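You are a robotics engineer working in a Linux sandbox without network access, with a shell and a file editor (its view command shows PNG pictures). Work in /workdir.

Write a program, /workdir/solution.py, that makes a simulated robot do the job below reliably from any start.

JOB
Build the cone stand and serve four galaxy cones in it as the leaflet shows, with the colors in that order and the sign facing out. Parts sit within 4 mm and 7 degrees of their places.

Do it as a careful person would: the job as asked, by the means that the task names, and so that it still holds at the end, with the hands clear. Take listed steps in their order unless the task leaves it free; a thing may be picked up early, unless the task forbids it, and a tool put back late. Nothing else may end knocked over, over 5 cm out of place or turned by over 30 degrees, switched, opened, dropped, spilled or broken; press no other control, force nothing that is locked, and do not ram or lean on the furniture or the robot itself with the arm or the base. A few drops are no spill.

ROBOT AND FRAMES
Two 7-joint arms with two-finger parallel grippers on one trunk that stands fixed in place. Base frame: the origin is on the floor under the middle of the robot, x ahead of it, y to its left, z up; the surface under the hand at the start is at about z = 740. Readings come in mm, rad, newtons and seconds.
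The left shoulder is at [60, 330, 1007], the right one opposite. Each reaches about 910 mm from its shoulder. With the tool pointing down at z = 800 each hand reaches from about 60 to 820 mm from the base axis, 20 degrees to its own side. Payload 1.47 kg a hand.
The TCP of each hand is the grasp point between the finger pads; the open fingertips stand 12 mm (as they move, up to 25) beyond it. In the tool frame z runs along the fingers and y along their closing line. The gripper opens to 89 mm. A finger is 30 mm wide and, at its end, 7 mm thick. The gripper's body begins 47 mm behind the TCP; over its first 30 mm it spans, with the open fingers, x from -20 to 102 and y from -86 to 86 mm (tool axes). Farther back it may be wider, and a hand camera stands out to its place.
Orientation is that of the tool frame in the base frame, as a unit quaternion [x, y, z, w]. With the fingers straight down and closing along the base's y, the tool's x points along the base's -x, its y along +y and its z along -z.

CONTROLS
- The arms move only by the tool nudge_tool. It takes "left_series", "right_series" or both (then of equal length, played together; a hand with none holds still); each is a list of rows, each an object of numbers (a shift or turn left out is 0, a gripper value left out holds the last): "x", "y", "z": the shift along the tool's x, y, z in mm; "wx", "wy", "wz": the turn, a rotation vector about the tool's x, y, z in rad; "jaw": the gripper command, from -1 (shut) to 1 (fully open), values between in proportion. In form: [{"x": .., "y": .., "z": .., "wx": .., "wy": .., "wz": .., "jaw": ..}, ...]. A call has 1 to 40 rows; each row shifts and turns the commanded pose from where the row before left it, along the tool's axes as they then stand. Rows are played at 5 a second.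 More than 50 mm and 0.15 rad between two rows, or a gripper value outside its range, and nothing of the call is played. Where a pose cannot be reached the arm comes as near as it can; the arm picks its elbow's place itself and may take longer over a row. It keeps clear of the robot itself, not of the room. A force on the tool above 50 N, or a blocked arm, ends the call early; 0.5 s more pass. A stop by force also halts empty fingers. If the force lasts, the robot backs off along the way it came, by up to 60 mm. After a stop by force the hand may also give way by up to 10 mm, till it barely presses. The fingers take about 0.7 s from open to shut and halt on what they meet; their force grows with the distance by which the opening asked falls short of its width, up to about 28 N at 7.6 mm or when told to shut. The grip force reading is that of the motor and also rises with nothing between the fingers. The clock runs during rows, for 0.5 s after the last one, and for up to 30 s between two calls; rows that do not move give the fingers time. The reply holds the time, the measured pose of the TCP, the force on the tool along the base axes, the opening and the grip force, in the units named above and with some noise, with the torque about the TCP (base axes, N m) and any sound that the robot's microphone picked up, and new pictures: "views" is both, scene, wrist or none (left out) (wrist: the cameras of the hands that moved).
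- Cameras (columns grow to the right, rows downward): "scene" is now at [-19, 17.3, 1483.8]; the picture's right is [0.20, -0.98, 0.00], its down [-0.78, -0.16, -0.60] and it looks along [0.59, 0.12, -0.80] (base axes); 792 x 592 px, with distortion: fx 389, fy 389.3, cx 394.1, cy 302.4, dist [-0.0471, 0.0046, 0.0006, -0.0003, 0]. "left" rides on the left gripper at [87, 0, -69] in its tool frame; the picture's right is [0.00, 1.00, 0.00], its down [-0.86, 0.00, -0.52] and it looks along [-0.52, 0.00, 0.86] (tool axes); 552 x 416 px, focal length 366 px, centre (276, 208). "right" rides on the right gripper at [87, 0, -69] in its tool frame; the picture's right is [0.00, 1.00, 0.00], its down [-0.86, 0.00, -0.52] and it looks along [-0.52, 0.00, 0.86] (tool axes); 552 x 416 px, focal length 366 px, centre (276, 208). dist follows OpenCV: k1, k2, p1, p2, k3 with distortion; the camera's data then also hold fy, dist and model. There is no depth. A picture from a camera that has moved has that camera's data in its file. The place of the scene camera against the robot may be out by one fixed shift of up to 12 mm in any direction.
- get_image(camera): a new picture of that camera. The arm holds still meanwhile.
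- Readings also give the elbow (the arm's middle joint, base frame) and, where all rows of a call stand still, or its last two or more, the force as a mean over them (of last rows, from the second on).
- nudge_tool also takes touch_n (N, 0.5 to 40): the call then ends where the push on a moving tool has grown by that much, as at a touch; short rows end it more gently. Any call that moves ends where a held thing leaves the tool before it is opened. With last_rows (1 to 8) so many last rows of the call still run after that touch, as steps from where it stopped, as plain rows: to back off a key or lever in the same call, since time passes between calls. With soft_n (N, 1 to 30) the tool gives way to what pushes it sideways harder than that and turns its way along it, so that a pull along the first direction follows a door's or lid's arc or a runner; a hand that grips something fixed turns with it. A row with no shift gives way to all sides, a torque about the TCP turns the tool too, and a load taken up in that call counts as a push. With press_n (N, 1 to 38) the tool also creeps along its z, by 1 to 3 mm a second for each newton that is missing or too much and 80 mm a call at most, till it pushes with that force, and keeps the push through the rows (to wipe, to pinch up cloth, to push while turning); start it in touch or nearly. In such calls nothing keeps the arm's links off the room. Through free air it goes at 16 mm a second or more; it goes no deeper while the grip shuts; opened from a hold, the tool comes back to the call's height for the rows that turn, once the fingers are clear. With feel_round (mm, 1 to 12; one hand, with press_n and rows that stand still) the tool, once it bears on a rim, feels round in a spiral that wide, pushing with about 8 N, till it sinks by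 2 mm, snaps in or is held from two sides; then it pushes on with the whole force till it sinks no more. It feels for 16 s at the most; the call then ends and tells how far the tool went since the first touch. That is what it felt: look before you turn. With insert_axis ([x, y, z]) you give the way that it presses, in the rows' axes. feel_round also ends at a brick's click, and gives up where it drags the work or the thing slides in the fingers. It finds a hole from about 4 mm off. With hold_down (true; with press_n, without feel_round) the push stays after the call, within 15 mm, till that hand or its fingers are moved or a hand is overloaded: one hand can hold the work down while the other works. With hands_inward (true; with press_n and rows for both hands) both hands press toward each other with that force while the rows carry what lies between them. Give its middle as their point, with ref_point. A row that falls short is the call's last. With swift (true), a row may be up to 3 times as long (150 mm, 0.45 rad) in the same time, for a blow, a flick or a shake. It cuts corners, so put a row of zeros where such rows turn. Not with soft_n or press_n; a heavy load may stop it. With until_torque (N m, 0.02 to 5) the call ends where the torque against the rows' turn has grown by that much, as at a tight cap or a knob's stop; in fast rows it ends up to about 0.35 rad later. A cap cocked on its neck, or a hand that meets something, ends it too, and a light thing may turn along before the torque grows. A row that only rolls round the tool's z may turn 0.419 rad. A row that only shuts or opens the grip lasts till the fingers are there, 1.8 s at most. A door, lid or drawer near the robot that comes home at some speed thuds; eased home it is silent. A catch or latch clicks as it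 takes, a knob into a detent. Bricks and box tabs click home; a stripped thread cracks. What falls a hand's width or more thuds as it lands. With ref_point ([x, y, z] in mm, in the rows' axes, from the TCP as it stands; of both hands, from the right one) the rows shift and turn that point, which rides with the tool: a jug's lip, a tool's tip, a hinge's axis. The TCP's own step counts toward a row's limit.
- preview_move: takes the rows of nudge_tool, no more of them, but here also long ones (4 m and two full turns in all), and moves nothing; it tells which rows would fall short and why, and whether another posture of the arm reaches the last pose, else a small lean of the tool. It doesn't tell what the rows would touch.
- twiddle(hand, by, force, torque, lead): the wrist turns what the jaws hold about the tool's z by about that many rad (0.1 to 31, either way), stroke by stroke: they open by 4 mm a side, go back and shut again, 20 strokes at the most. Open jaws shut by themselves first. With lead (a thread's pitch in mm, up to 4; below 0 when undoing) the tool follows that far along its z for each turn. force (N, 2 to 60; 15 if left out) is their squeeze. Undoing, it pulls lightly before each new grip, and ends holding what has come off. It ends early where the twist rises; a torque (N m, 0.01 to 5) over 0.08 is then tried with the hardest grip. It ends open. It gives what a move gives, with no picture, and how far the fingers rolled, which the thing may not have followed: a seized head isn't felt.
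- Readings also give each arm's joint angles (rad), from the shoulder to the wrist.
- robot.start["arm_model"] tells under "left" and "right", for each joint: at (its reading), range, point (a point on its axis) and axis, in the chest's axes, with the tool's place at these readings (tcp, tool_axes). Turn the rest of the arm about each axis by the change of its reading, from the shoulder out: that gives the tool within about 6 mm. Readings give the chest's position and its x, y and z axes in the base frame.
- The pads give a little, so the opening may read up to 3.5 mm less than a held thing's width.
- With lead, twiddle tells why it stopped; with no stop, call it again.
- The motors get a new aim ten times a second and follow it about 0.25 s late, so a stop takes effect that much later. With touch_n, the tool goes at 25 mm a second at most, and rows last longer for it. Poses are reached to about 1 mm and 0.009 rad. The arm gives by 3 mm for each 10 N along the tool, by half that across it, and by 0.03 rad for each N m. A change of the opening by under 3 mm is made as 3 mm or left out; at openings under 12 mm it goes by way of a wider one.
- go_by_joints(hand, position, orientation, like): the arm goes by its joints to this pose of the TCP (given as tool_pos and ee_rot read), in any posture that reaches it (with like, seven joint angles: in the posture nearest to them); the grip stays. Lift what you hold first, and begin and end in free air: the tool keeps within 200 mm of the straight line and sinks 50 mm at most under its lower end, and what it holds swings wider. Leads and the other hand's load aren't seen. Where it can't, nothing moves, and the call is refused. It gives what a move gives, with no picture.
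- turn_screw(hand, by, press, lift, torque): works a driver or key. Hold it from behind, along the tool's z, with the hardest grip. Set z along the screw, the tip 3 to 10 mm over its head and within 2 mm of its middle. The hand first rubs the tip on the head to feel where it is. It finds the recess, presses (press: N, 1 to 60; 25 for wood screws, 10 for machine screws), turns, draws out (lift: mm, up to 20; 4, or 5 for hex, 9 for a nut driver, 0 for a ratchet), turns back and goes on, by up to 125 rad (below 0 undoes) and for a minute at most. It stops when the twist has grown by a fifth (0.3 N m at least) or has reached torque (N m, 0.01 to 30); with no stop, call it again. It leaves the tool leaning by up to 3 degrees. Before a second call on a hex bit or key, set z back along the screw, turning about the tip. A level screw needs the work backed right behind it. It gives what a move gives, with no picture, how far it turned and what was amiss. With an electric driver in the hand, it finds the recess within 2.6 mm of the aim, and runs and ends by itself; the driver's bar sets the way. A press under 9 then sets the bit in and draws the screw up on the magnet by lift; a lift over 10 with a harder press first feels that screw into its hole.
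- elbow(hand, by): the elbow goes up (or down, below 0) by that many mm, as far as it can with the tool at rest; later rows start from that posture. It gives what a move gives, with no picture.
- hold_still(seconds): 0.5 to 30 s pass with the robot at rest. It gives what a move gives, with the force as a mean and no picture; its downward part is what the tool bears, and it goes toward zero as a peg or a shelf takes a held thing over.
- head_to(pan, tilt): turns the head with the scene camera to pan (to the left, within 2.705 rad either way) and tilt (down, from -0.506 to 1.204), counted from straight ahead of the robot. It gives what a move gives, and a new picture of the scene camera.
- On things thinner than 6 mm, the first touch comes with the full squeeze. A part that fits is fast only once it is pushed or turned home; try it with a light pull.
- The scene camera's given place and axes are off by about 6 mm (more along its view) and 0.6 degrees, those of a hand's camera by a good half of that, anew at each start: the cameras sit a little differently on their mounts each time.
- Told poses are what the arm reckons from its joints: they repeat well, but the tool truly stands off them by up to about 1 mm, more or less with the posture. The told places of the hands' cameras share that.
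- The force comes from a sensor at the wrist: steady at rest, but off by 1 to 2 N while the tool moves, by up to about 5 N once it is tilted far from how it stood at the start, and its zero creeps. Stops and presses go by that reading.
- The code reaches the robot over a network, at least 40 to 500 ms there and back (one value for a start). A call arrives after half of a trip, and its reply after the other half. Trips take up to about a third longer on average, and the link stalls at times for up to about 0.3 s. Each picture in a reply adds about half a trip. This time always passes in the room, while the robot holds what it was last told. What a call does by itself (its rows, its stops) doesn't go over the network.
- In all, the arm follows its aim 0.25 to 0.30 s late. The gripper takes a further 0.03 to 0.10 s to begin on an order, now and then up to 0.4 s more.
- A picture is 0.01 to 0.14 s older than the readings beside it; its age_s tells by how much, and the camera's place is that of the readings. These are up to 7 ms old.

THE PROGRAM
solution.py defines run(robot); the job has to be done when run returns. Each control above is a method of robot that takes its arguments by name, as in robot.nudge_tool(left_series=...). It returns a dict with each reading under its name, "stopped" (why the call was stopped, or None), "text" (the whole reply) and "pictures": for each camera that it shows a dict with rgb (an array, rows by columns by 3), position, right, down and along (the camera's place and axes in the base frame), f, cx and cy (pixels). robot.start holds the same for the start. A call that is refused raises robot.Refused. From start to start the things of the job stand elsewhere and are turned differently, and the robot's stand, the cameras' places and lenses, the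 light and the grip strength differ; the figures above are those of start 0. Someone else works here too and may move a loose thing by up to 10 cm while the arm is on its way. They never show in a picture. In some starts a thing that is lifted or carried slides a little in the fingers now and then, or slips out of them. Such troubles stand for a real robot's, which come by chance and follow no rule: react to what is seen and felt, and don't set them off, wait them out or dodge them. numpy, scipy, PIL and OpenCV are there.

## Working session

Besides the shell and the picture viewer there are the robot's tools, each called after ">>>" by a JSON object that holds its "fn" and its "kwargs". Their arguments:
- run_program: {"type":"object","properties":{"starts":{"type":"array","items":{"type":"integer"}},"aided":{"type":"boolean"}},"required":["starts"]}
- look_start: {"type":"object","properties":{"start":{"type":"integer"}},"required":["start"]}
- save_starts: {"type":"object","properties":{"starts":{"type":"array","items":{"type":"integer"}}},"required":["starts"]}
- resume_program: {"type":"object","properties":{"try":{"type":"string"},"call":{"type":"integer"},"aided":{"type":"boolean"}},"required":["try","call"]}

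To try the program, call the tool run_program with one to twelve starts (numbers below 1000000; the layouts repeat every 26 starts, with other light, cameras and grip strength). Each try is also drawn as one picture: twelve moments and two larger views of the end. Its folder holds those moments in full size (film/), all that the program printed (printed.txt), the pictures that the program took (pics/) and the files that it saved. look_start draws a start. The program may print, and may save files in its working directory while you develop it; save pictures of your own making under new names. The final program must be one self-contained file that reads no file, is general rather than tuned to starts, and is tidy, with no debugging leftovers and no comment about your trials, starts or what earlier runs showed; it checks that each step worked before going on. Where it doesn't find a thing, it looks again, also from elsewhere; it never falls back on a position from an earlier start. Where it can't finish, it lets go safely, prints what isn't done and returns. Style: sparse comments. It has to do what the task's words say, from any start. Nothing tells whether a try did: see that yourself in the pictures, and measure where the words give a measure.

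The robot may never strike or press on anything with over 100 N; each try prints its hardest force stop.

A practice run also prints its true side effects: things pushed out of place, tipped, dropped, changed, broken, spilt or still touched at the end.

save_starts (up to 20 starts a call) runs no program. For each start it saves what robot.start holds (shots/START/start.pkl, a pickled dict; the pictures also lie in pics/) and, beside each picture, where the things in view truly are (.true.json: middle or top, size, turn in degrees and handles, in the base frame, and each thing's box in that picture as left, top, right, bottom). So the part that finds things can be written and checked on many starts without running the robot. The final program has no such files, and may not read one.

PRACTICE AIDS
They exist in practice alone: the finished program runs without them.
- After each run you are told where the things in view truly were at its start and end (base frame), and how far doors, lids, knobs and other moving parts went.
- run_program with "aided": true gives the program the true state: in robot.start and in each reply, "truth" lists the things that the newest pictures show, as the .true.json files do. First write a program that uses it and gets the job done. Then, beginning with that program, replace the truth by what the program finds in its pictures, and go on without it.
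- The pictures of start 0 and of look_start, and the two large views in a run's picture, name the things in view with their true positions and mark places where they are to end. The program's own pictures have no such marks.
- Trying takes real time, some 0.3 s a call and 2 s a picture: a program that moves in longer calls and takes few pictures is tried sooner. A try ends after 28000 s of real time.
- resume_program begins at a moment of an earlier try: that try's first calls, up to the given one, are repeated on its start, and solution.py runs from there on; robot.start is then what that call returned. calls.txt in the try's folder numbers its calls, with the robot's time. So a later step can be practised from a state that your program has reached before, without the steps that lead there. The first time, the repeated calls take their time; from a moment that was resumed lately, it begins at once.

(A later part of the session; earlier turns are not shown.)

```bash
cd /workdir/dev; cat src/h_job.py
```

```text
# ---------------------------------------------------------------- the job

# Offsets at which a part is tried if it doesn't go straight in, and how coarse they are for each kind.
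HOPS = np.array([(x, y, 0) for x, y in [(0, 0), (1, 0), (-1, 0), (2, 0), (-2, 0), (0.5, 0.9), (-0.5, -0.9), (-0.5, 0.9),
                                        (0.5, -0.9), (1.5, 0.9), (-1.5, -0.9), (-1.5, 0.9), (1.5, -0.9), (0, 1.8),
                                        (0, -1.8), (3, 0), (-3, 0)]])
HOP_SIZE = {"sign": 1.3, "pillar": 1.0, "rail": 1.3, "cone": 4.0, "ball": 2.0, "wafer": 1.5}

# A part that stops no higher than this above its seat has gone in.
SLACK = {"sign": 6, "pillar": 4.5, "rail": 3, "cone": 5, "ball": 4.5, "wafer": 12}

MOST_STEPS, MOST_IN_VAIN = 80, 16


class Job(Table):
    arm = board_home = None

    def stand(self):
        """The base and what sits fast on it."""
        return [self.the("base"), *filter(None, [self.sitter("rail", 0)])]

    def on_stand(self, part):
        return self.the("base").gap(np.r_[part.p[:2], TABLE + 9]) < 10

    # ------------------------------------------------------------ taking

    def renew(self, thing, views, hiding=()):
        """Corrects a thing's pose from close views. Tells whether they bear it out."""
        found, score = self.refit(thing, views, hiding)
        if score is not None and score < (0.88 if thing.kind == "sign" else 0.65) and thing.kind in SEATS:
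            found, score = max((found, score), tumble(found, views, [*self.but(thing), *hiding]), key=score_of)
        note("renew", thing, found, score)
        if score and score > LIKELY:
            self.correct(thing, found.T)
        return score is None or score > LIKELY

    def face_view(self, arm, thing):
        """A view of the sign's face, since views along the fingers show only its edge. None for other things."""
        return self.look_from(arm, viewpoints(arm, thing, self.things, 220, 1)) if thing.kind == "sign" else []

    def approach(self, arm, thing, hold, width, play=LEAST_PLAY):
        """Comes up to a thing with open fingers, and makes sure of its pose on the way."""
        plays = spaced(play, min(GRIPS[thing.kind].play, OPEN - width), 3)
        room = hand_room(np.array([thing.T @ hold] * len(plays)), width + plays, self.but(thing), 4)
        self.arm = arm
        planned, views = thing.T, self.face_view(self.use(arm), thing)
        arm.open_to(width + plays[room >= min(room[0], 4) - 0.3].max())
        arm.travel(thing.T @ hold @ shift(z=-LOOKS[0]), self.things)
        for back in LOOKS:
            arm.reach(thing.T @ hold @ shift(z=-back), 8)
            views.append(arm.look())
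            if not self.renew(thing, views):
                self.forget(thing)
                raise Trouble(f"the {thing} is no longer where it was")
            if angle(thing.T[:3, :3].T, planned[:3, :3].T).max() > 20 or distance(thing.T, planned) > 25:
                raise NoWay(f"the {thing} lies otherwise than it seemed")

    def grip(self, arm, thing, T, width):
        try:
            arm.reach(T, 5, touch_n=7)
            x, _, z = carry(inverse(T) @ thing.T, thing.model.skin).T
            if fingertip(width) - z[np.abs(x) < 15].min(initial=np.inf) < 10:
                # A thin thing is taken as low as its support allows.
                arm.open_to(width + LEAST_PLAY)
                arm.slide(moved(T, UP * -8), 1.3, touch_n=3)
                arm.slide(moved(arm.T, UP * 2))
                note("low", arm.T[2, 3] - T[2, 3])
            if thing.kind in PINCH:
                arm.nip(width, PINCH[thing.kind])
            else:
                arm.open_to(0)
            note("gripped", thing, float(arm.read("grip_force")), arm.asked, arm.gap, width)
            if abs(arm.gap - width + 2) > 5 or arm.gap < arm.asked + 1:
                raise Trouble(f"the grip on the {thing} failed")
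        except Trouble:
            self.back_out(arm, width + LEAST_PLAY + 2)
            raise

    def take(self, taking):
        arm, part, hold, width = taking.arm, taking.part, taking.spin @ taking.hold, taking.width
        others = self.but(part)
        arm.failed_grips.append(part.T @ hold)
        self.approach(arm, part, hold, width, taking.play)
        T, held = part.T @ hold, part.at(part.T @ taking.spin)
        way = way_out(arm, T, held, width, others)
        if way is None or hand_room(T, arm.gap, others) < -0.5:
            raise NoWay(f"the {part} has to be taken another way")
        self.grip(arm, part, T, width)
        arm.load, arm.source = held.at(inverse(arm.T) @ held.T), held.T
        self.things.remove(part)
        arm.load_view = arm.look()
        for T in way:
            arm.reach(T, 5, touch_n=20, rough=True)
        self.weigh_up(arm, arm.look())
        arm.failed_grips.pop()

    def drag(self, board, goal):
        """Slides the cone board over the table by its rack."""
        arm, grips, others = self.nearest(board), GRIPS[board.kind], self.but(board)
        cost = grips.cost + sum(awkwardness(arm, T @ grips.T, grips.width, LEAST_PLAY, others) for T in (board.T, goal))
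        if cost.min() == np.inf:
            raise Trouble(f"no hand can get at the {board}")
        hold, width = grips.T[cost.argmin()], grips.width[cost.argmin()]
        self.approach(arm, board, hold, width)
        self.grip(arm, board, board.T @ hold, width)
        before = arm.T
        try:
            arm.reach(goal @ inverse(board.T) @ before, 4, rough=True, touch_n=25)
        finally:
            after = arm.T @ inverse(before) @ board.T
            board.T = frame(UP, after[:3, 0], [*after[:2, 3], TABLE])
            views = self.back_out(arm, OPEN, LOOKS[1:] + LOOKS[:1])
        self.renew(board, views)

    def back_out(self, arm, gap, looks=()):
        """Opens the fingers and draws them back, with views on the way."""
        arm.load, start, views = None, arm.T, []
        arm.open_to(min(gap, OPEN))
        for back in looks or LOOKS[1:]:
            arm.slide(start @ shift(z=-back), 7)
            views += [arm.look()] if looks else []
        return views

    def weigh_up(self, arm, view):
        """Follows the load where it has slid or swung in the fingers since the last look."""
        before, hold = arm.load_view, arm.load.T
        if before.agrees(view, arm.load.at(before.tool @ hold)):
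            note("still", arm.load.at(view.tool @ hold))
            return
        across = np.abs(hold[1, :3]) > 0.7
        upright = min(abs((seen_in.tool @ hold)[2, 2]) for seen_in in (before, view)) > 0.94
        spread = np.r_[(1.2, 1.2, 8) if upright else np.where(across, 0.7, 4), np.where(across, 5, 1)]
        downs = [unit(seen_in.tool[2, :3] * [-1, 0, -1]) for seen_in in (view, before)[:2 - upright]]

        def apparent(seen_in, guess):
            """The load's pose in the hand and its score, in which the edges that a slide would move count most."""
            found, share, count = fit(arm.load.at(seen_in.tool @ guess), [seen_in], spread, self.things, (12, 7, 4, 3, 2))
            if count:
                _, normals, offset, strength = match([found], seen_in, self.things, 3)
                level = np.abs(normals[:, 1]) > 0.7
                share = (share + np.sum(level * (np.abs(offset) < 1.5) * (strength > 0.15)) / (level.sum() + 2)) / 2
            return inverse(seen_in.tool) @ found.T, share * min(count / 60, 1)

        (old, usual), pads = apparent(before, hold), shift(z=fingertip(arm.gap) - 10)
        best = apparent(view, old)
        for stage, (drops, swings, bar) in enumerate([(range(0, 26, 5), (-10, 0, 10), 0.96),
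                                                      ((0, 8, 16), range(-96, 97, 12), 0.6), ((-6, 0, 6), (-8, 0, 8), 0.8)]):
            if best[1] < bar * usual:
                start = best[0] if stage == 2 else old
                fits = [apparent(view, shift(*drop * down) @ pads @ turn("y", swing) @ inverse(pads) @ start)
                        for down in downs for drop in drops for swing in swings]
                best = max([best, *[(T, 0.92 * share) for T, share in fits]], key=score_of)
        note("weigh", arm.load.at(view.tool @ hold), arm.load.at(view.tool @ best[0] @ inverse(old) @ hold), best[1])
        arm.load.T, arm.load_view = best[0] @ inverse(old) @ hold, view
        if best[1] < 0.5 * usual or angle(arm.load.axis, hold[:3, 2]) > 20:
            raise Trouble(f"the {arm.load} has swung in the hand")

    # ------------------------------------------------------------ putting

    def bring(self, arm, goal, rise):
        """Carries the load to above a goal, turned whichever way suits the arm, and returns the view from there."""
        for _ in range(4):
            poses = putting(arm, arm.load.kind, goal, inverse(arm.load.T), arm.gap, self.things, rise)[0]
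            arm.travel(moved(poses[:8], UP * rise), self.things)
            view, planned = arm.look(), arm.load.T
            self.weigh_up(arm, view)
            if distance(arm.load.T, planned) < 8 and angle(arm.load.axis, planned[:3, 2]) < 8:
                return view
        raise Trouble(f"the {arm.load} keeps sliding in the hand")

    @staticmethod
    def tool_for(arm, goal):
        """The tool's pose that puts the load at the goal with the least turn from the present one."""
        return arm.carried.alike(goal) @ inverse(arm.load.T)

    def sight(self, arm, view, kind, slot):
        """The pose of the seat below the load, as a view shows it."""
        base, *riders = self.stand()
        hiding = [*self.but(base, *riders), arm.carried]
        found, share, count = fit(base, [view], (1, 1, 0.01, 0.01, 0.01, 0.3), hiding, (5, 3, 2), riders)
        note("stand", base, found, share, count)
        if count > 150 and share < 0.35:
            raise Trouble("the stand is no longer where it was")
        if count > 60 and share > SURE:
            self.correct(base, found.T)
        if kind == "wafer":
            self.sight_ball(arm, view, slot)
        return self.seat(kind, slot)

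    def sight_ball(self, arm, view, slot):
        """Makes sure of the ball below a wafer, from one side if the fingers cover it."""
        ball = self.sitter("ball", slot)
        covered = self.refit(ball, [view], [arm.carried])[1] is None
        if covered:
            arm.travel(arm.T @ shift(y=[50, -50]), self.things)
            view = arm.look()
        if not self.renew(ball, [view], [arm.carried]) or not self.sitter("ball", slot):
            raise Trouble("the ball is no longer on its seat")
        if covered:
            self.bring(arm, self.seat("wafer", slot), DEPTH["wafer"] + HOVER)

    def put(self, arm, kind, slot):
        depth = DEPTH[kind]
        for hops in [HOPS[:3], HOPS[:9], np.vstack([HOPS[:1], HOPS[9:]])][:1 if kind == "ball" else 3]:
            view = self.bring(arm, self.seat(kind, slot), depth + HOVER)
            T = self.tool_for(arm, self.sight(arm, view, kind, slot))
            arm.reach(moved(T, UP * (depth + 7)), 6)
            for hop in carry(turn("z", heading(T[:3, 1]) + 90), hops * HOP_SIZE[kind]):
                if self.insert(arm, T, hop):
                    return self.release(arm)
            arm.reach(moved(T, UP * (depth + HOVER)), 5, rough=True)
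        raise Trouble(f"the {arm.load} doesn't go in")

    def insert(self, arm, T, hop):
        """Lowers the load until it touches. Tells whether it is home."""
        kind = arm.load.kind
        aim, near = moved(T, hop), 17 if kind == "cone" else DEPTH[kind] + 3
        if kind == "cone":
            # The tip swings about the hole in the rail.
            pivot = shift(*(T @ arm.load.T @ [0, 0, 15, 1])[:3])
            aim = pivot @ twist(np.r_[0, 0, 0, hop[1], -hop[0], 0] / 72) @ inverse(pivot) @ T
        stopped = arm.slide(moved(aim, UP * near), 4, touch_n=4)
        stopped = stopped or arm.slide(moved(aim, UP * -5), 1.3, touch_n=4)
        short = arm.T[2, 3] - aim[2, 3]
        note("insert", kind, hop[:2], short, bool(stopped), arm.read("force"))
        if short < SLACK[kind]:
            return True
        arm.slide(moved(arm.T, UP * max(near - short, 4)), 3)
        return False

    def release(self, arm):
        """Lets go, and sees whether the part stayed."""
        part = arm.carried
        self.things.append(part)
        views = self.back_out(arm, arm.gap + 10, LOOKS[::-1]) + self.face_view(arm, part)
        if not self.renew(part, views):
            self.forget(part)
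            raise Trouble(f"the {part} didn't stay where it was put")

    def resting_place(self, arm, seat):
        """A free place on the table for the load, if possible one from which it can be taken to its seat. Failing
        any, the place that it came from."""
        load, hold = arm.load, inverse(arm.load.T)
        spots = grid(range(360, 720, 30), np.arange(-420, self.the("cone board").p[1], 30), [TABLE + 5])
        room = np.min([thing.gap(spots) for thing in self.things], 0) - load.model.radius
        cost = np.maximum(70 - room, 0) / 8 + sum(np.abs(np.linalg.norm(spots - other.shoulder, axis=1) - 600)
                                                  for other in self.arms) / 150
        best = np.inf, arm.source
        for _ in range(4):
            spot = spots[cost.argmin()]
            cost[np.linalg.norm(spots - spot, axis=1) < 90] = np.inf
            for T, there in laid(load.kind):
                rest = shift(*spot[:2]) @ T
                there += putting(arm, load.kind, rest, hold, arm.gap, self.things, HOVER)[1].min(initial=np.inf)
                if there < best[0] and clearance(carry(rest, load.model.shell) + 9 * UP, self.things).min() > 5:
                    back = best_taking(self.arms, load.at(rest), self.things, seat, min(best[0] - there, 30))
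                    best = min(best, (there + (back.cost if back else 40), rest), key=lambda pair: pair[0])
            if best[0] < 22:
                break
        note("rest", best[0])
        return best[1]

    def lay_down(self, arm, seat):
        rest = self.resting_place(arm, seat)
        self.bring(arm, rest, HOVER)
        T = self.tool_for(arm, rest)
        arm.reach(moved(T, UP * 8), 5, rough=True, touch_n=4)
        arm.slide(moved(T, UP * -3), 1.5, touch_n=3)
        self.release(arm)

    # ------------------------------------------------------------ the steps

    def advance(self):
        """Seats one part of the first step that isn't done, or brings one nearer."""
        kind = self.open_seats()[0][0]
        slots = [slot for name, slot in self.open_seats() if name == kind]
        seated = [self.sitter(kind, slot, (30, 30, 30)) for slot in range(len(SEATS[kind]))]
        pairs = [(seated[slot], slot) for slot in slots if seated[slot]] or [
            (part, self.order.index(part.colour) if part.colour else slots[0])
            for part in self.all(kind) if part not in seated]
        pairs.sort(key=lambda pair: (not self.on_stand(pair[0]), np.linalg.norm(self.nearest(pair[0]).shoulder - pair[0].p)))
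        for part in self.but(*self.seated(), *self.all(kind, *FIXTURES)):
            if self.on_stand(part) or any(self.blocks(part, kind, slot) for slot in slots):
                return self.relay([(part, 0)])
        for part, slot in pairs:
            taking = best_taking(self.arms, part, self.but(part), self.seat(kind, slot))
            if taking:
                note("plan", part, slot, True, taking.cost, taking.arm.side, taking.width)
                self.take(taking)
                return self.put(taking.arm, kind, slot)
        return self.relay(pairs)

    def blocks(self, part, kind, slot):
        """Whether a part lies in the way of another one down to its seat."""
        column = carry(moved(self.seat(kind, slot), UP * [[0], [30], [60]]), MODELS[kind].shell)
        return part.gap(column).min() < 2

    def relay(self, pairs):
        """Brings one of some parts to a place from which it can be taken to its seat."""
        for part, slot in pairs:
            taking = best_taking(self.arms, part, self.but(part))
            if self.make_room(part, taking.cost - 5 if taking else np.inf):
                return None
            if taking:
                note("plan", part, slot, False, taking.cost, taking.arm.side, taking.width)
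                self.take(taking)
                return self.lay_down(taking.arm, self.seat(part.kind, slot))
        return self.dislodge(pairs[0][0])

    def dislodge(self, part):
        """Looks closely at a part that no hand can take, and pushes it to where there is more room."""
        before = part.T
        self.take_stock(self.look_at(part, 240, 3))
        if part not in self.things or distance(before, part.T) > 3:
            return
        shove = min((shove for arm in self.arms for shove in shoves(arm, part, self.but(part), self.top)),
                    key=lambda shove: shove.cost, default=None)
        if not shove:
            raise Stuck(f"no hand can get at the {part}")
        note("shove", part, shove.cost, shove.way, shove.length, shove.pressed)
        arm = self.arm = self.use(shove.arm)
        arm.open_to(0)
        arm.travel(shove.start @ shift(z=-LOOKS[0]), self.things)
        blocked = arm.slide(shove.start, 5, touch_n=4)
        if shove.pressed:
            arm.slide(moved(arm.T, UP * -25), 2, touch_n=3)
            arm.slide(moved(arm.T, shove.way * shove.length), 3, press_n=4, insert_axis=(-arm.T[2, :3]).tolist())
        elif not blocked:
            arm.slide(moved(arm.T, shove.way * shove.length), 4, touch_n=4)
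        part.T = moved(part.T, (arm.T - shove.start)[:3, 3] * [1, 1, 0])
        self.forget(part)
        arm.slide(moved(arm.T, 4 * (UP if shove.pressed else -shove.way)), 4)
        self.back_out(arm, 0, LOOKS[:1])

    def free_way(self, board, goal):
        """Whether the board can slide to a goal without meeting anything that stands clear of it now."""
        others = [thing for thing in self.but(board) if board.gap(carry(thing.T, thing.model.shell)).min() > 3]
        skin = board.model.skin[board.model.skin[:, 2] > 4][::5]
        return clearance(carry(between(board.T, goal, 15), skin), others).min() > 2

    def make_room(self, part, limit):
        """Draws the cone board back if that lets a hand take the part at a cost below the limit."""
        board = self.the("cone board")
        if self.board_home is None and part.kind == "cone" and self.sitter("rail", 0):
            for way in (110, 80, 50):
                goal = moved(board.T, -way * board.T[:3, 0] * np.sign(board.T[0, 0]))
                things = [*self.but(part, board), board.at(goal)]
                if self.free_way(board, goal) and best_taking(self.arms, part, things, limit=limit):
                    note("drag", way, limit)
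                    self.board_home = board.T
                    self.drag(board, goal)
                    self.take_stock(self.look_at(part, 260, 2))
                    return True
        return False

    def tidy(self):
        """Puts the cone board back."""
        board = self.the("cone board")
        if distance(board.T, self.board_home) > 10:
            self.drag(board, self.board_home)
        self.board_home = None

    def recover(self):
        """Frees the hand in use, and looks round the place where things went wrong."""
        spot = Thing("ball", shift(*(self.forgotten[-1].T if self.forgotten else self.arm.T)[:2, 3], TABLE + 30))
        if self.arm.load:
            self.lay_down(self.arm, self.seat(self.arm.load.kind, 0))
        self.take_stock(self.look_at(spot, 360, 3))

    def inspect(self):
        """Looks the whole stand over."""
        base = self.the("base")
        self.take_stock([view for x in (-70, 70)
                         for view in self.look_at(Thing("ball", base.T @ shift(x, ROW_Y, 125)), 300, 2)])

    def build(self):
        inspected, troubled, left = False, False, []
        for _ in range(MOST_STEPS):
            note("step")
            left.append(len(self.open_seats()))
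            if len(left) > MOST_IN_VAIN and np.diff(left)[-MOST_IN_VAIN:].min() >= 0:
                break
            try:
                if troubled or self.missing():
                    self.recover()
                    troubled = False
                elif self.board_home is not None and all(kind != "cone" for kind, _ in self.open_seats()):
                    self.tidy()
                elif self.open_seats():
                    inspected = False
                    self.advance()
                elif not inspected:
                    self.inspect()
                    inspected = True
                else:
                    return self.use(None)
            except Trouble as trouble:
                print(trouble)
                note("trouble", trouble)
                troubled = troubled or not isinstance(trouble, NoWay)
        raise Stuck("too much has gone wrong")

    def give_up(self, reason):
        """Puts down what is held, takes the hands away and tells what is left to do."""
        print(f"The job is not finished: {reason}.")
        for arm in self.arms:
            with contextlib.suppress(Trouble, Stuck):
                if arm.load:
                    self.lay_down(arm, None)
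            with contextlib.suppress(Trouble):
                if arm.load:
                    arm.slide(moved(arm.T, UP * (TABLE - arm.T[2, 3])), 4, touch_n=4)
                    self.back_out(arm, arm.gap + 8)
                arm.travel(PARKED[arm.side], self.things)
        left = self.open_seats()
        print("Not in place:", ", ".join(f"{kind} {slot + 1}" for kind, slot in left) or "nothing that was seen")


def note(*what):
    pass


def run(robot):
    job = Job(robot)
    try:
        job.survey()
        job.build()
    except (Stuck, Trouble) as reason:
        job.give_up(reason)
    else:
        print("The stand is built and the four cones are served.")
```

```bash
cd /workdir/dev; cat src/a_geometry.py src/b_models.py src/c_vision.py
```

```text
"""Builds the cone stand and serves four galaxy cones in it. Lengths are in mm."""
import collections
import contextlib
import itertools

import cv2
import numpy as np
from scipy.optimize import least_squares, linear_sum_assignment
from scipy.spatial.transform import Rotation

TABLE = 740.0
UP = np.array([0.0, 0.0, 1.0])
HANDS = ("left", "right")


class Trouble(Exception):
    """Something didn't go as planned; the step is to be looked at and tried again."""


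class NoWay(Trouble):
    """The hand has no clear way on, and has touched nothing."""


class Stuck(Exception):
    """The job can't be finished."""


# ---------------------------------------------------------------- geometry

def unit(v):
    v = np.asarray(v, float)
    return v / np.maximum(np.linalg.norm(v, axis=-1, keepdims=True), 1e-12)


def pose(R=np.eye(3), p=(0, 0, 0)):
    R, p = np.asarray(R, float), np.asarray(p, float)
    T = np.zeros(np.broadcast_shapes(R.shape[:-2], p.shape[:-1]) + (4, 4))
    T[..., :3, :3], T[..., :3, 3], T[..., 3, 3] = R, p, 1
    return T


def shift(x=0, y=0, z=0):
    return pose(p=np.stack(np.broadcast_arrays(x, y, z), -1))


def turn(axis, degrees):
    v = np.radians(np.asarray(degrees, float))[..., None] * np.eye(3)["xyz".index(axis)]
    return pose(Rotation.from_rotvec(v.reshape(-1, 3)).as_matrix().reshape(v.shape + (3,)))


def twist(d):
    return pose(Rotation.from_rotvec(d[3:6]).as_matrix(), d[:3])


def untwist(T):
    return np.r_[T[:3, 3], Rotation.from_matrix(T[:3, :3]).as_rotvec()]


def inverse(T):
    R = np.swapaxes(T[..., :3, :3], -1, -2)
    return pose(R, -(R @ T[..., :3, 3:])[..., 0])


def carry(T, points):
    return np.asarray(points) @ np.swapaxes(T[..., :3, :3], -1, -2) + T[..., None, :3, 3]


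def moved(T, by):
    return pose(p=by) @ T


def frame(z, x, p=(0, 0, 0)):
    z, x = unit(z), np.asarray(x, float)
    x = unit(x - z * (x @ z) + 1e-6 * np.cross(z, [0.3, 0.5, 0.8]))
    return pose(np.c_[x, np.cross(z, x), z], p)


def heading(v):
    return np.degrees(np.arctan2(v[..., 1], v[..., 0]))


def angle(u, v):
    return np.degrees(np.arccos(np.clip((unit(u) * unit(v)).sum(-1), -1, 1)))


def distance(A, B):
    return np.linalg.norm(A[..., :3, 3] - B[..., :3, 3], axis=-1)


def grid(*axes):
    return np.stack(np.meshgrid(*axes, indexing="ij"), -1).reshape(-1, len(axes)).astype(float)


def ring(radius, z=0.0, count=24, x=0.0, y=0.0):
    a = np.arange(count) * 2 * np.pi / count
    return np.c_[x + radius * np.cos(a), y + radius * np.sin(a), np.full(count, z)]


def spaced(low, high, step):
    return np.linspace(low, high, max(2, int(np.ceil((high - low) / step)) + 1))


def scattered(points, count):
    """Some of the points, as far from each other as may be."""
    chosen, gaps = [], np.linalg.norm(points - points.mean(0), axis=1)
    for _ in range(count):
        chosen.append(points[gaps.argmax()])
        gaps = np.minimum(gaps if len(chosen) > 1 else np.inf, np.linalg.norm(points - chosen[-1], axis=1))
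    return np.array(chosen)


class Box:
    def __init__(self, x, y, z, corner=0.0):
        self.low, self.high = np.array([x, y, z], float).T
        self.corners = np.unique(np.vstack([
            ring(corner, h, 16, a, b) for a in (x[0] + corner, x[1] - corner)
            for b in (y[0] + corner, y[1] - corner) for h in z]), axis=0)

    def gap(self, points):
        d = np.maximum(self.low - points, points - self.high)
        return np.linalg.norm(np.maximum(d, 0), axis=-1) + np.minimum(d.max(-1), 0)

    def skin(self, step):
        points = grid(*[spaced(a, b, step) for a, b in zip(self.low, self.high)])
        return points[self.gap(points) > -1e-6]


class Lathe:
    """A convex body of revolution about z, given as (height, radius) pairs."""

    def __init__(self, *profile):
        self.h, self.r = np.array(sorted(profile), float).T
        self.low = np.array([-self.r.max(), -self.r.max(), self.h[0]])
        self.high = np.array([self.r.max(), self.r.max(), self.h[-1]])
        self.corners = np.vstack([ring(r, h, 48) for h, r in profile])

    def gap(self, points):
        r, h = np.hypot(points[..., 0], points[..., 1]), points[..., 2]
        slope = np.diff(self.r) / np.diff(self.h)
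        side = ((r[..., None] - self.r[:-1] - slope * (h[..., None] - self.h[:-1])) / np.hypot(1, slope)).max(-1)
        return np.maximum(side, np.maximum(self.h[0] - h, h - self.h[-1]))

    def skin(self, step):
        rings = [(np.interp(h, self.h, self.r), h) for h in spaced(self.h[0], self.h[-1], step)]
        return np.vstack([ring(r, h, max(6, int(6.3 * r / step))) for r, h in rings])
# ---------------------------------------------------------------- what the things look like

class Model:
    """solids: convex pieces, of which the first few are shown as an outline; rims: (loop, normal, cue) of inner
    edges; probes: for a flat thing, points on it and points beside it."""

    def __init__(self, cue, solids, rims=(), shown=None, probes=None, edge=None):
        self.cue, self.edge, self.solids, self.rims, self.shown = cue, edge or cue, solids, rims, solids[:shown]
        self.skin = np.vstack([s.skin(5.0) for s in solids])
        self.radius = np.linalg.norm(self.skin, axis=1).max()
        self.shell = scattered(self.skin, 160)
        self.bounds = grid(*zip(self.skin.min(0), self.skin.max(0)))
        if probes is None:
            self.hull = scattered(np.vstack([s.corners for s in self.shown]), 32)
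            probes = scattered(np.vstack([s.skin(3.0) for s in self.shown]), 40) * [0.6, 0.6, 0.8], None
        self.core, self.beside = probes


def loop(x, y, z):
    return np.array([[x[0], y[0], z], [x[1], y[0], z], [x[1], y[1], z], [x[0], y[1], z]], float)


def plate(x, y, z, holes=()):
    """Probes of a plate with wide holes at these x."""
    def patch(margin):
        return grid(spaced(x[0] - margin, x[1] + margin, 24), spaced(y[0] - margin, y[1] + margin, 24), [z])

    inside, outside = patch(-4), patch(9)
    outside = outside[Box(x, y, (z - 1, z + 1)).gap(outside) > 0]
    for hole in holes:
        inside = inside[np.hypot(inside[:, 0] - hole, inside[:, 1]) > 22.5]
        outside = np.vstack([outside, ring(9, z, 4, hole)])
    return inside, outside


PILLAR_X, CONE_X, ROW_Y, SLOT_Y = (-148, 148), (-102, -34, 34, 102), 14, -42
RACK_X, WAFER_X, BLOCK_X = (-111, -37, 37, 111), (-35, 1, 37, 73), (-135.5, -83.5)
COLOURS = {"blue": (-0.41, -0.86), "pink": (0.44, -0.58), "black": (-0.15, -0.46), "purple": (0.22, -0.90)}
FIXTURES = ("leaflet", "base", "cone board", "topping board")
FLAT = (*FIXTURES, "rail", "sign")
TWO_ENDED = ("pillar", "wafer", "rail")
SOLID = ("ball", "cone", "pillar")
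LEAFLET_DOTS = (96.3, 120.5, 144.7, 168.8)
FLIP = turn("z", 180)
LEAN = np.radians(28.0)
PAGE = frame([-np.cos(LEAN), 0, np.sin(LEAN)], [0, -1, 0], [0, 0, 2])

MODELS = {
    "base": Model("wood", [Box((-170, 170), (-58, 58), (-9, 9), 10)],
                  [(ring(5.5, 9, 24, x, ROW_Y), UP, "dark") for x in PILLAR_X + CONE_X]
                  + [(loop((-45.75, 45.75), (SLOT_Y - 3.5, SLOT_Y + 3.5), 9), UP, "dark")],
                  probes=plate((-170, 170), (-58, 58), 9)),
    "rail": Model("wood", [Box((-165, 165), (-27, 27), (-4, 4), 10)],
                  [(ring(5.6, 4, 24, x), UP, "any") for x in PILLAR_X]
                  + [(ring(20.5, 4, 48, x), UP, "any") for x in CONE_X],
                  probes=plate((-165, 165), (-27, 27), 4, CONE_X)),
    "sign": Model("sign", [Box((-45, 45), (-3, 3), (-26, 26))], [(loop((-45, 45), (-3, 3), 26), UP, "any")], edge="any"),
    "pillar": Model("wood", [Lathe((-33, 11), (-21, 11), (-16, 9)), Lathe((-16, 9), (16, 9)),
                             Lathe((16, 9), (21, 11), (33, 11)),
                             Lathe((-42, 3.8), (-40, 5), (-33, 5)), Lathe((33, 5), (40, 5), (42, 3.8))],
                    [(ring(5, 40 * end, 24), UP * end, "light") for end in (1, -1)], shown=3),
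    "cone": Model("cone", [Lathe((-57.5, 1.8), (-56, 3.4), (50, 24.2), (57.5, 25.1))],
                  [(ring(25.1, 57.5, 48), UP, "any"), (ring(22.6, 57.5, 48), UP, "dark")]),
    "ball": Model("ball", [Lathe((-22.5, 16), (-13.5, 26), (-11, 26.7), (-2, 25.5), (4, 24.5), (11, 21.9), (17, 17.7),
                                 (21, 12.7), (23.3, 7.7))], [(ring(7.4, 23.3, 32), UP, "dark")]),
    "wafer": Model("any", [Lathe((-37.5, 5.5), (37.5, 5.5))], [(ring(5.5, 37.5, 24), UP, "cap")]),
    "cone board": Model("any", [Box((-155, 155), (22, 78), (62, 68), 8), Box((-165, 165), (-90, 91), (0, 6), 8),
                                Box((-155, 155), (22, 78), (6, 12)),
                                *[Box((x - 4, x + 4), (24, 76), (6, 62)) for x in (-150, 150)],
                                *[Box((x - 5, x + 5), (-86, -17), (6, 20)) for x in (-68, 68)],
                                *[Box((x - 5, x + 5), y, (20, 26)) for x in (-68, 68) for y in ((-86, -80), (-23, -17))]],
                        [(ring(16, 68, 40, x, 50), UP, "any") for x in RACK_X], shown=1),
    "topping board": Model("metal", [Box((-160, 119.5), (4, 76), (6, 9), 10), Box((-166, 166), (-82, 83), (0, 6), 8),
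                                     Box((-156, -63), (-64, -32), (6, 18)), Box((-51, 89), (-64, -32), (6, 30)),
                                     Box((134, 158), (-68, 38), (6, 18))],
                           [(ring(5.6, 18, 24, x, -48), UP, "dark") for x in BLOCK_X], shown=1,
                           probes=plate((-160, 119.5), (4, 76), 9)),
    "leaflet": Model("paper", [Box((0, 202), (-212, 212), (0, 3))]
                     + [Box((h * np.tan(LEAN), 202), (-212, 212), (h, h + 19)) for h in range(0, 250, 19)],
                     [(carry(PAGE, loop((-212, 212), (0, 297), 0)), PAGE[:3, 2], "paper")], shown=0,
                     probes=(carry(PAGE, grid(spaced(-207, 207, 23), [5, 12, 85], [0])),
                             np.vstack([grid([-12, -5], spaced(-200, 200, 40), [0]),
                                        carry(PAGE, grid([-226, -218, 218, 226], [5, 20, 35, 50], [0]))]))),
}


class Thing:
    def __init__(self, kind, T, colour=None):
        self.kind, self.T, self.colour, self.model = kind, T, colour, MODELS[kind]

    def __str__(self):
        return f"{self.colour} {self.kind}" if self.colour else self.kind

    @property
    def p(self):
        return self.T[:3, 3]

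    @property
    def axis(self):
        return self.T[:3, 2]

    def at(self, T):
        return Thing(self.kind, T, self.colour)

    def alike(self, T):
        """Of the poses in which the thing looks as it does at T, the one that is turned most like its own."""
        if self.kind in TWO_ENDED and T[:3, 2] @ self.axis < 0:
            T = T @ turn("x", 180)
        if self.kind == "rail" and T[:3, 0] @ self.T[:3, 0] < 0:
            T = T @ FLIP
        return T if self.kind in FLAT else frame(T[:3, 2], self.T[:3, 0], T[:3, 3])

    def gap(self, points):
        local = (points - self.p) @ self.T[:3, :3]
        return np.min([s.gap(local) for s in self.model.solids], 0)


def clearance(points, things, limit=20.0):
    """Distance of each point from the table and the things, up to a limit."""
    flat = points.reshape(-1, 3)
    gaps = np.minimum(flat[:, 2] - TABLE, limit)
    low, high = flat.min(0), flat.max(0)
    for thing in things:
        extent = carry(thing.T, thing.model.bounds)
        a, b = extent.min(0) - limit, extent.max(0) + limit
        if (a < high).all() and (b > low).all():
            near = np.flatnonzero(flat[:, 2] < b[2])
            near = near[((flat[near] > a) & (flat[near] < b)).all(1)]
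            if len(near):
                gaps[near] = np.minimum(gaps[near], thing.gap(flat[near]))
    return gaps.reshape(points.shape[:-1])


# ---------------------------------------------------------------- the gripper

OPEN = 88.9
CAMERA = frame([-0.517, 0, 0.856], [0, 1, 0], [87, 0, -70])
HAND_BODY = [Box((-22, 22), (-54, 54), (-75, -47)), Box((-30, 30), (-54, 54), (-110, -75)),
             Box((-38, 38), (-54, 54), (-175, -110)), Box((-57, -30), (-22, 22), (-130, -76)),
             Box((72, 112), (-15, 15), (-112, -62)), Box((38, 75), (-7, 7), (-135, -95))]


def fingertip(gap):
    """How far the fingertips stand beyond the TCP at this opening."""
    return np.sqrt(55.0 ** 2 - (gap / 2 - 9) ** 2) - 30.0


def finger_boxes(gap):
    tip, g = fingertip(gap), gap / 2
    boxes = [((-15.5, 15.5), (g, g + 7), (tip - 18, tip)), ((-15.5, 15.5), (g, g + 10), (tip - 37, tip - 18)),
             ((-15.5, 15.5), (g, g + 18), (tip - 46, tip - 37)), ((-12, 12), (g + 2, g + 26), (tip - 54, tip - 46)),
             ((-12, 12), (g + 2, g + 35), (tip - 64, tip - 54)), ((-7, 7), (g + 10, g + 43), (-90, tip - 64))]
    return [Box(x, sorted(side * np.array(y)), z) for x, y, z in boxes for side in (1, -1)]


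def outer_skin(boxes, step):
    points = np.vstack([box.skin(step) for box in boxes])
    points = points[np.min([box.gap(points) for box in boxes], 0) > -1e-6]
    return points[np.unique((points / (0.45 * step)).round(), axis=0, return_index=True)[1]]


BODY_SKIN = outer_skin(HAND_BODY, 19.0)
FINGER_SKIN = np.vstack([outer_skin(finger_boxes(0)[0:4:2], 9.5), outer_skin(finger_boxes(0)[4::2], 16.0)])
FINGER_SKIN[:, 2] -= fingertip(0)
SKIN_MARGIN = np.r_[np.tile(np.where(FINGER_SKIN[:, 2] < -38, 2.0, 0.0), 2), np.full(len(BODY_SKIN), 5.0)]


def hand_skin(gap):
    """Points on the gripper in the tool frame, for one opening or many."""
    gap = np.asarray(gap, float)[..., None]
    finger = FINGER_SKIN + np.stack([0 * gap, gap / 2, fingertip(gap)], -1)
    body = np.broadcast_to(BODY_SKIN, gap.shape[:-1] + BODY_SKIN.shape)
    return np.concatenate([finger, finger * [1, -1, 1], body], -2)


HAND_CORNERS = np.unique([(hand_skin(gap) @ ring(1, rise, 16).T).argmax(0) for gap in (10, 55, OPEN)
                          for rise in (0, 0.3, 0.7, 1.5, 5)])


def hand_room(T, gap, things, limit=15.0):
    return (clearance(carry(T, hand_skin(gap)), things, limit + 5) - SKIN_MARGIN).min(-1)
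# ---------------------------------------------------------------- pictures

class View:
    """A picture with its camera. mount is the camera's true place in the frame of its told place."""

    def __init__(self, picture, mount, side=None, gap=None):
        self.told = frame(picture["along"], picture["right"], picture["position"])
        self.tool, self.side, self.gap = self.told @ inverse(CAMERA), side, gap
        self.f = np.array([picture["f"], picture.get("fy", picture["f"])])
        self.centre = np.array([picture["cx"], picture["cy"]]) - 0.5
        rgb = np.ascontiguousarray(picture["rgb"], np.uint8)
        if picture.get("dist") is not None:
            K = np.array([[self.f[0], 0, self.centre[0]], [0, self.f[1], self.centre[1]], [0, 0, 1]])
            rgb = cv2.undistort(rgb, K, np.array(picture["dist"], float))
        self.rgb = cv2.GaussianBlur(rgb.astype(np.float32), (0, 0), 0.6)
        self.size = np.array(rgb.shape[1::-1])
        log = np.log(cv2.GaussianBlur(self.rgb, (0, 0), 0.8) + 4)
        tints = np.dstack([log[..., 0] - log[..., 1], log[..., 1] - log[..., 2], log[..., 1]])
        self.tints = tints - self.table_tint(tints)
        self.maps = {}
        self.remount(mount)

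    @staticmethod
    def table_tint(tints):
        samples, usual = tints[::4, ::4].reshape(-1, 3), np.array([0.23, 0.44, 4.97])
        mode = usual
        for _ in range(8):
            w = np.exp(-0.5 * (((samples - mode) / [0.05, 0.07, 0.3]) ** 2).sum(1))
            mode = (w @ samples + 100 * usual) / (w.sum() + 100)
        return mode.astype(np.float32)

    def remount(self, mount):
        """Sets the camera's place, and the mask of where the fingers don't cover the picture."""
        self.T = self.told @ mount
        mask = np.zeros(self.size[::-1], np.uint8)
        if self.gap is not None:
            for box in finger_boxes(self.gap)[:8]:
                corners = self.project(carry(self.tool, box.corners))
                cv2.fillConvexPoly(mask, cv2.convexHull(corners.astype(np.int32)), 1)
            rough = np.allclose(mount, np.eye(4))
            mask = cv2.dilate(mask, cv2.getStructuringElement(cv2.MORPH_ELLIPSE, (41, 41) if rough else (11, 11)))
        mask[:3], mask[-3:], mask[:, :3], mask[:, -3:] = 1, 1, 1, 1
        self.free = (1 - mask).astype(np.float32)

    def without(self, things):
        """The mask of what is in view, less the things."""
        mask = np.zeros(self.size[::-1], np.uint8)
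        for thing in things:
            for solid in thing.model.shown or thing.model.solids:
                corners = np.clip(self.project(carry(thing.T, solid.corners)), -2e4, 2e4)
                cv2.fillConvexPoly(mask, cv2.convexHull(corners.astype(np.int32)), 1)
        return self.free * (1 - cv2.dilate(mask, np.ones((5, 5), np.uint8)))

    def project(self, points):
        local = (points - self.T[:3, 3]) @ self.T[:3, :3]
        return local[..., :2] / np.maximum(local[..., 2:], 5.0) * self.f + self.centre

    def project_poses(self, T, points):
        """The points of a thing at each of many poses, as complex pixel places."""
        local = (inverse(self.T) @ T)[:, :3].reshape(-1, 4) @ np.c_[points, np.ones(len(points))].T
        x, y, z = local.astype(np.float32).reshape(len(T), 3, -1).transpose(1, 0, 2)
        scale, f, centre = 1 / np.maximum(z, 5), self.f.tolist(), self.centre.tolist()
        return x * scale * f[0] + centre[0] + 1j * (y * scale * f[1] + centre[1])

    def ray(self, uv):
        d = (np.asarray(uv, float) - self.centre) / self.f
        return unit(np.concatenate([d, np.ones(d.shape[:-1] + (1,))], -1) @ self.T[:3, :3].T)

    def on_level(self, uv, z):
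        d, eye = self.ray(uv), self.T[:3, 3]
        return eye + d * ((z - eye[2]) / np.minimum(d[..., 2:], -1e-3))

    def pick(self, image, uv):
        u, v = np.moveaxis(np.clip(np.rint(uv), 0, self.size - 1).astype(int), -1, 0)
        return image[v, u]

    def cue(self, name):
        """A map that is above 0 on the named material, and about 1 where that is plain."""
        if name not in self.maps:
            a, b, light = np.moveaxis(self.tints, -1, 0)
            red, glare = a - 0.35 * b, np.clip((self.rgb[..., 0] - 220) / 30, 0, 1)
            terms = {
                "cone": lambda: [(b + 0.5 * a - 0.34 + 0.22 * glare) / 0.12,
                                 (0.15 - red - 0.1 * np.minimum(light, 0)) / 0.06],
                "wood": lambda: [(red - 0.07 * np.maximum(light, -0.8) - 0.085) / 0.05, (b + 0.32) / 0.1,
                                 (0.38 - b) / 0.08, (0.36 - red) / 0.06],
                "ball": lambda: [np.maximum(np.minimum(-b - 0.26, -light - 0.35), np.minimum(-b - 0.3, red - 0.12))
                                 / 0.12],
                "metal": lambda: [(-b - 0.13) / 0.08, (0.06 - red) / 0.05, (light + 0.75) / 0.2],
                "paper": lambda: [(-b - 0.08) / 0.08, (0.04 - red) / 0.05, (light + 0.25) / 0.2],
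                "sign": lambda: [np.maximum(self.cue("paper"), self.cue("ball"))],
                "cap": lambda: [(red - 0.12) / 0.06, (b + 0.25) / 0.1],
                "stripes": lambda: [cv2.dilate(cv2.morphologyEx(light, cv2.MORPH_BLACKHAT, np.ones((7, 7))),
                                               np.ones((9, 9))) / 0.12 - 1],
                "dark": lambda: [-light / 0.4],
                "light": lambda: [light / 0.4],
            }[name]()
            self.maps[name] = np.min(terms, 0).astype(np.float32)
        return self.maps[name]

    def hidden(self, points, things):
        """Which points lie behind one of the things."""
        rays = unit(self.T[:3, 3] - points)
        steps = np.r_[2:30:3.0, 30:90:5.0, 90:300:14.0]
        steps = steps[steps < np.linalg.norm(self.T[:3, 3] - points, axis=1).min() - 20]
        if not len(steps):
            return np.zeros(len(points), bool)
        return (clearance(points[:, None] + rays[:, None] * steps[:, None], things, 2.0) < 0).any(1)

    def agrees(self, other, thing):
        """Whether a thing in this picture shows at the very same pixels in another."""
        mask = cv2.erode(self.free - self.without([thing]), np.ones((9, 9))) > 0
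        lights = [np.log(view.rgb.sum(2) + 30) for view in (self, other)]
        a, b = [cv2.GaussianBlur(light, (0, 0), 1) - cv2.GaussianBlur(light, (0, 0), 2.7) for light in lights]
        scores = [unit(a[mask]) @ unit(np.roll(b, rows, 0)[mask]) for rows in range(-18, 19, 3)]
        return scores[6] >= max(*scores, 0.3)

    def edges(self, uv, normals, cue, reach):
        """Offset along each normal to the likeliest edge, and that edge's strength."""
        s = np.arange(-reach - 4, reach + 4.1, 0.5)
        at = (uv[:, None] + normals[:, None] * s[:, None]).astype(np.float32)
        rgb = cv2.remap(self.rgb, at, None, cv2.INTER_LINEAR, borderMode=cv2.BORDER_REPLICATE)
        free = cv2.remap(self.free, at, None, cv2.INTER_NEAREST)
        slope = np.linalg.norm(rgb[:, 2:] - rgb[:, :-2], axis=2)
        k = np.arange(7, len(s) - 7)
        peak = (slope[:, k - 1] >= slope[:, k - 2]) & (slope[:, k - 1] > slope[:, k])
        strength = np.tanh(slope[:, k - 1] / (0.12 * rgb[:, k].mean(2) + 4))
        if cue != "any":
            c = cv2.remap(self.cue(cue), at, None, cv2.INTER_LINEAR, borderMode=cv2.BORDER_REPLICATE)
            if cue in ("dark", "light"):
                strength = np.sqrt(strength) * np.clip((c[:, k - 4] - c[:, k + 4]) / 0.7, 0, 1)
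            else:
                c = np.clip(c, -1.5, 1.5)
                inner, outer = (c[:, k - 3] + c[:, k - 6]) / 2, (c[:, k + 3] + c[:, k + 6]) / 2
                strength = np.maximum(np.sqrt(strength) * np.clip((inner - outer) / 1.4, 0, 1),
                                      0.6 * strength * (inner > 0) * (outer > -0.5))
        strength = strength * peak * free[:, k]
        best = (strength * np.exp(-0.5 * (s[k] / (0.8 * reach)) ** 2)).argmax(1)
        rows = np.arange(len(uv))
        before, here, after = (slope[rows, k[best] - 1 + i] for i in (-1, 0, 1))
        fine = 0.25 * (before - after) / np.minimum(before - 2 * here + after, -1e-6)
        return s[k[best]] + np.clip(fine, -0.25, 0.25), strength[rows, best]


def trace(points, view, step=3.0):
    """Evenly spaced points along the convex outline of some points, with outward normals in the picture."""
    uv = view.project(points)
    order = cv2.convexHull(uv.astype(np.float32), returnPoints=False)[:, 0]
    order = np.r_[order, order[0]]
    sides = np.diff(uv[order], axis=0)
    ends = np.r_[0, np.cumsum(np.linalg.norm(sides, axis=1))]
    normals = unit(sides[:, ::-1] * [1, -1])
    at = np.arange(step / 2, ends[-1], max(step, ends[-1] / 400))
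    i = np.clip(np.searchsorted(ends, at) - 1, 0, len(sides) - 1)
    depth = np.maximum((points[order] - view.T[:3, 3]) @ view.T[:3, 2], 5.0)
    t = (at - ends[i]) / np.maximum(ends[i + 1] - ends[i], 1e-9)
    t = (t * depth[i] / (t * depth[i] + (1 - t) * depth[i + 1]))[:, None]
    return points[order[i]] * (1 - t) + points[order[i + 1]] * t, normals[i], uv[order]


def outline(thing, view, others=()):
    """The thing's edges that this view should show, as (points, normals, cue) groups."""
    model, groups = thing.model, []
    if not view.pick(view.free, view.project(carry(thing.T, model.core))).any():
        return []
    pieces = [trace(carry(thing.T, s.corners), view) for s in model.shown]
    for i, (points, normals, _) in enumerate(pieces):
        uv, keep = view.project(points) + normals, np.ones(len(points), bool)
        for j, (_, _, hull) in enumerate(pieces):
            if i != j:
                outward = np.diff(hull, axis=0)[:, ::-1] * [1, -1]
                keep &= ((uv[:, None] - hull[:-1]) * outward).sum(2).max(1) > 0
        groups.append((points[keep], normals[keep], model.edge))
    for rim, normal, cue in model.rims:
        rim = carry(thing.T, rim)
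        if angle(thing.T[:3, :3] @ normal, view.T[:3, 3] - rim.mean(0)) < 78:
            points, normals, _ = trace(rim, view, 2.0 if cue == "dark" else 3.0)
            empty = clearance(points, others if cue == "dark" else (), 2.0) > 1.5 * (cue == "dark")
            groups.append((points[empty], normals[empty], cue))
    visible = []
    for points, normals, cue in groups:
        keep = view.pick(view.free, view.project(points)) > 0
        if keep.any():
            keep[keep] = ~view.hidden(points[keep], others)
        if keep.any():
            visible.append((points[keep], normals[keep], cue))
    return visible


def match(group, view, others, reach):
    """Edge points of some things, their normals, the offsets to the edges seen, and the strengths of those."""
    found = [(points, normals, *view.edges(view.project(points), normals, cue, reach)) for thing in group
             for points, normals, cue in outline(thing, view, [t for t in (*others, *group) if t is not thing])]
    return [np.concatenate(column) for column in zip(*found)]


NUDGES = np.array([twist(d) for d in np.eye(6) * 1e-4])


def fit(thing, views, spread, others=(), reaches=(10, 6, 4, 3, 2), riders=()):
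    """Moves the thing, and the riders with it, onto the edges seen. spread: how far it may move along and about its
    own axes (mm, degrees). Returns the fitted thing, the share of the edge points in view that were found, and how
    many are in view."""
    T, prior = thing.T, 1 / np.r_[spread[:3], np.radians(spread[3:]), 0.4] ** 2
    for reach in reaches:
        group, rows = [part.at(T @ inverse(thing.T) @ part.T) for part in (thing, *riders)], []
        for view in views:
            found = match(group, view, others, reach)
            if found:
                points, normals, offset, strength = found
                nudged = view.project(carry(T @ NUDGES @ inverse(T), points)) - view.project(points)
                rows.append(np.c_[(nudged * normals).sum(2).T * 1e4, np.ones(len(points)), offset, strength,
                                  np.full(len(points), min(0.3, 40 / len(points)))])
        if not rows:
            return thing, 0.0, 0
        rows = np.vstack(rows)
        J, (offset, strength, weight) = rows[:, :7], rows[:, 7:].T
        drift, step = np.r_[untwist(inverse(thing.T) @ T), 0], np.zeros(7)
        for scale in np.linspace(reach, max(0.6, reach / 5), 5):
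            w = weight * strength / (1 + ((offset - J @ step) / scale) ** 2) ** 2 / max(0.7, reach / 3) ** 2
            step = np.linalg.solve(J.T @ (J * w[:, None]) + np.diag(prior), J.T @ (w * offset) - prior * drift)
        T = T @ twist(step)
    return thing.at(T), np.mean((np.abs(offset - J @ step) < 1.3) & (strength > 0.25)), len(rows)


def calibrate(base, views):
    """The camera's mount and the base's pose that explain the base's edges in all of one hand's views."""
    sights = []
    for view in views:
        seen, share, count = fit(base, [view], (8, 8, 8, 1.5, 1.5, 2), reaches=(14, 10, 6, 4, 3, 2))
        if share > 0.6 and count > 300:
            points, normals, offset, strength = match([seen], view, (), 2)
            good = strength > 0.25
            target = ((view.project(points) * normals).sum(1) + offset)[good]
            sights.append((view, carry(inverse(seen.T), points[good]), normals[good], target))
    if len(sights) < 3:
        raise Stuck("a hand camera could not be checked against the base")
    spread = np.r_[5, 5, 0.5, 1e-3, 1e-3, 0.05, 3, 3, 6, [0.01] * 3, 0.5, ([0.4] * 3 + [6e-4] * 3) * len(sights)]

    def errors(x):
        d, out = x * spread, [x]
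        for i, (view, local, normals, target) in enumerate(sights):
            camera = view.told @ twist(d[13 + 6 * i:19 + 6 * i]) @ twist(d[6:12])
            points = carry(inverse(camera) @ base.T @ twist(d[:6]), local)
            miss = ((points[:, :2] / points[:, 2:] * view.f + view.centre) * normals).sum(1) + d[12] - target
            out.append(miss / np.sqrt(1 + np.abs(miss) / 0.5) / 0.6)
        return np.concatenate(out)

    d = least_squares(errors, np.zeros(len(spread))).x * spread
    return twist(d[6:12]), base.T @ twist(d[:6])
```

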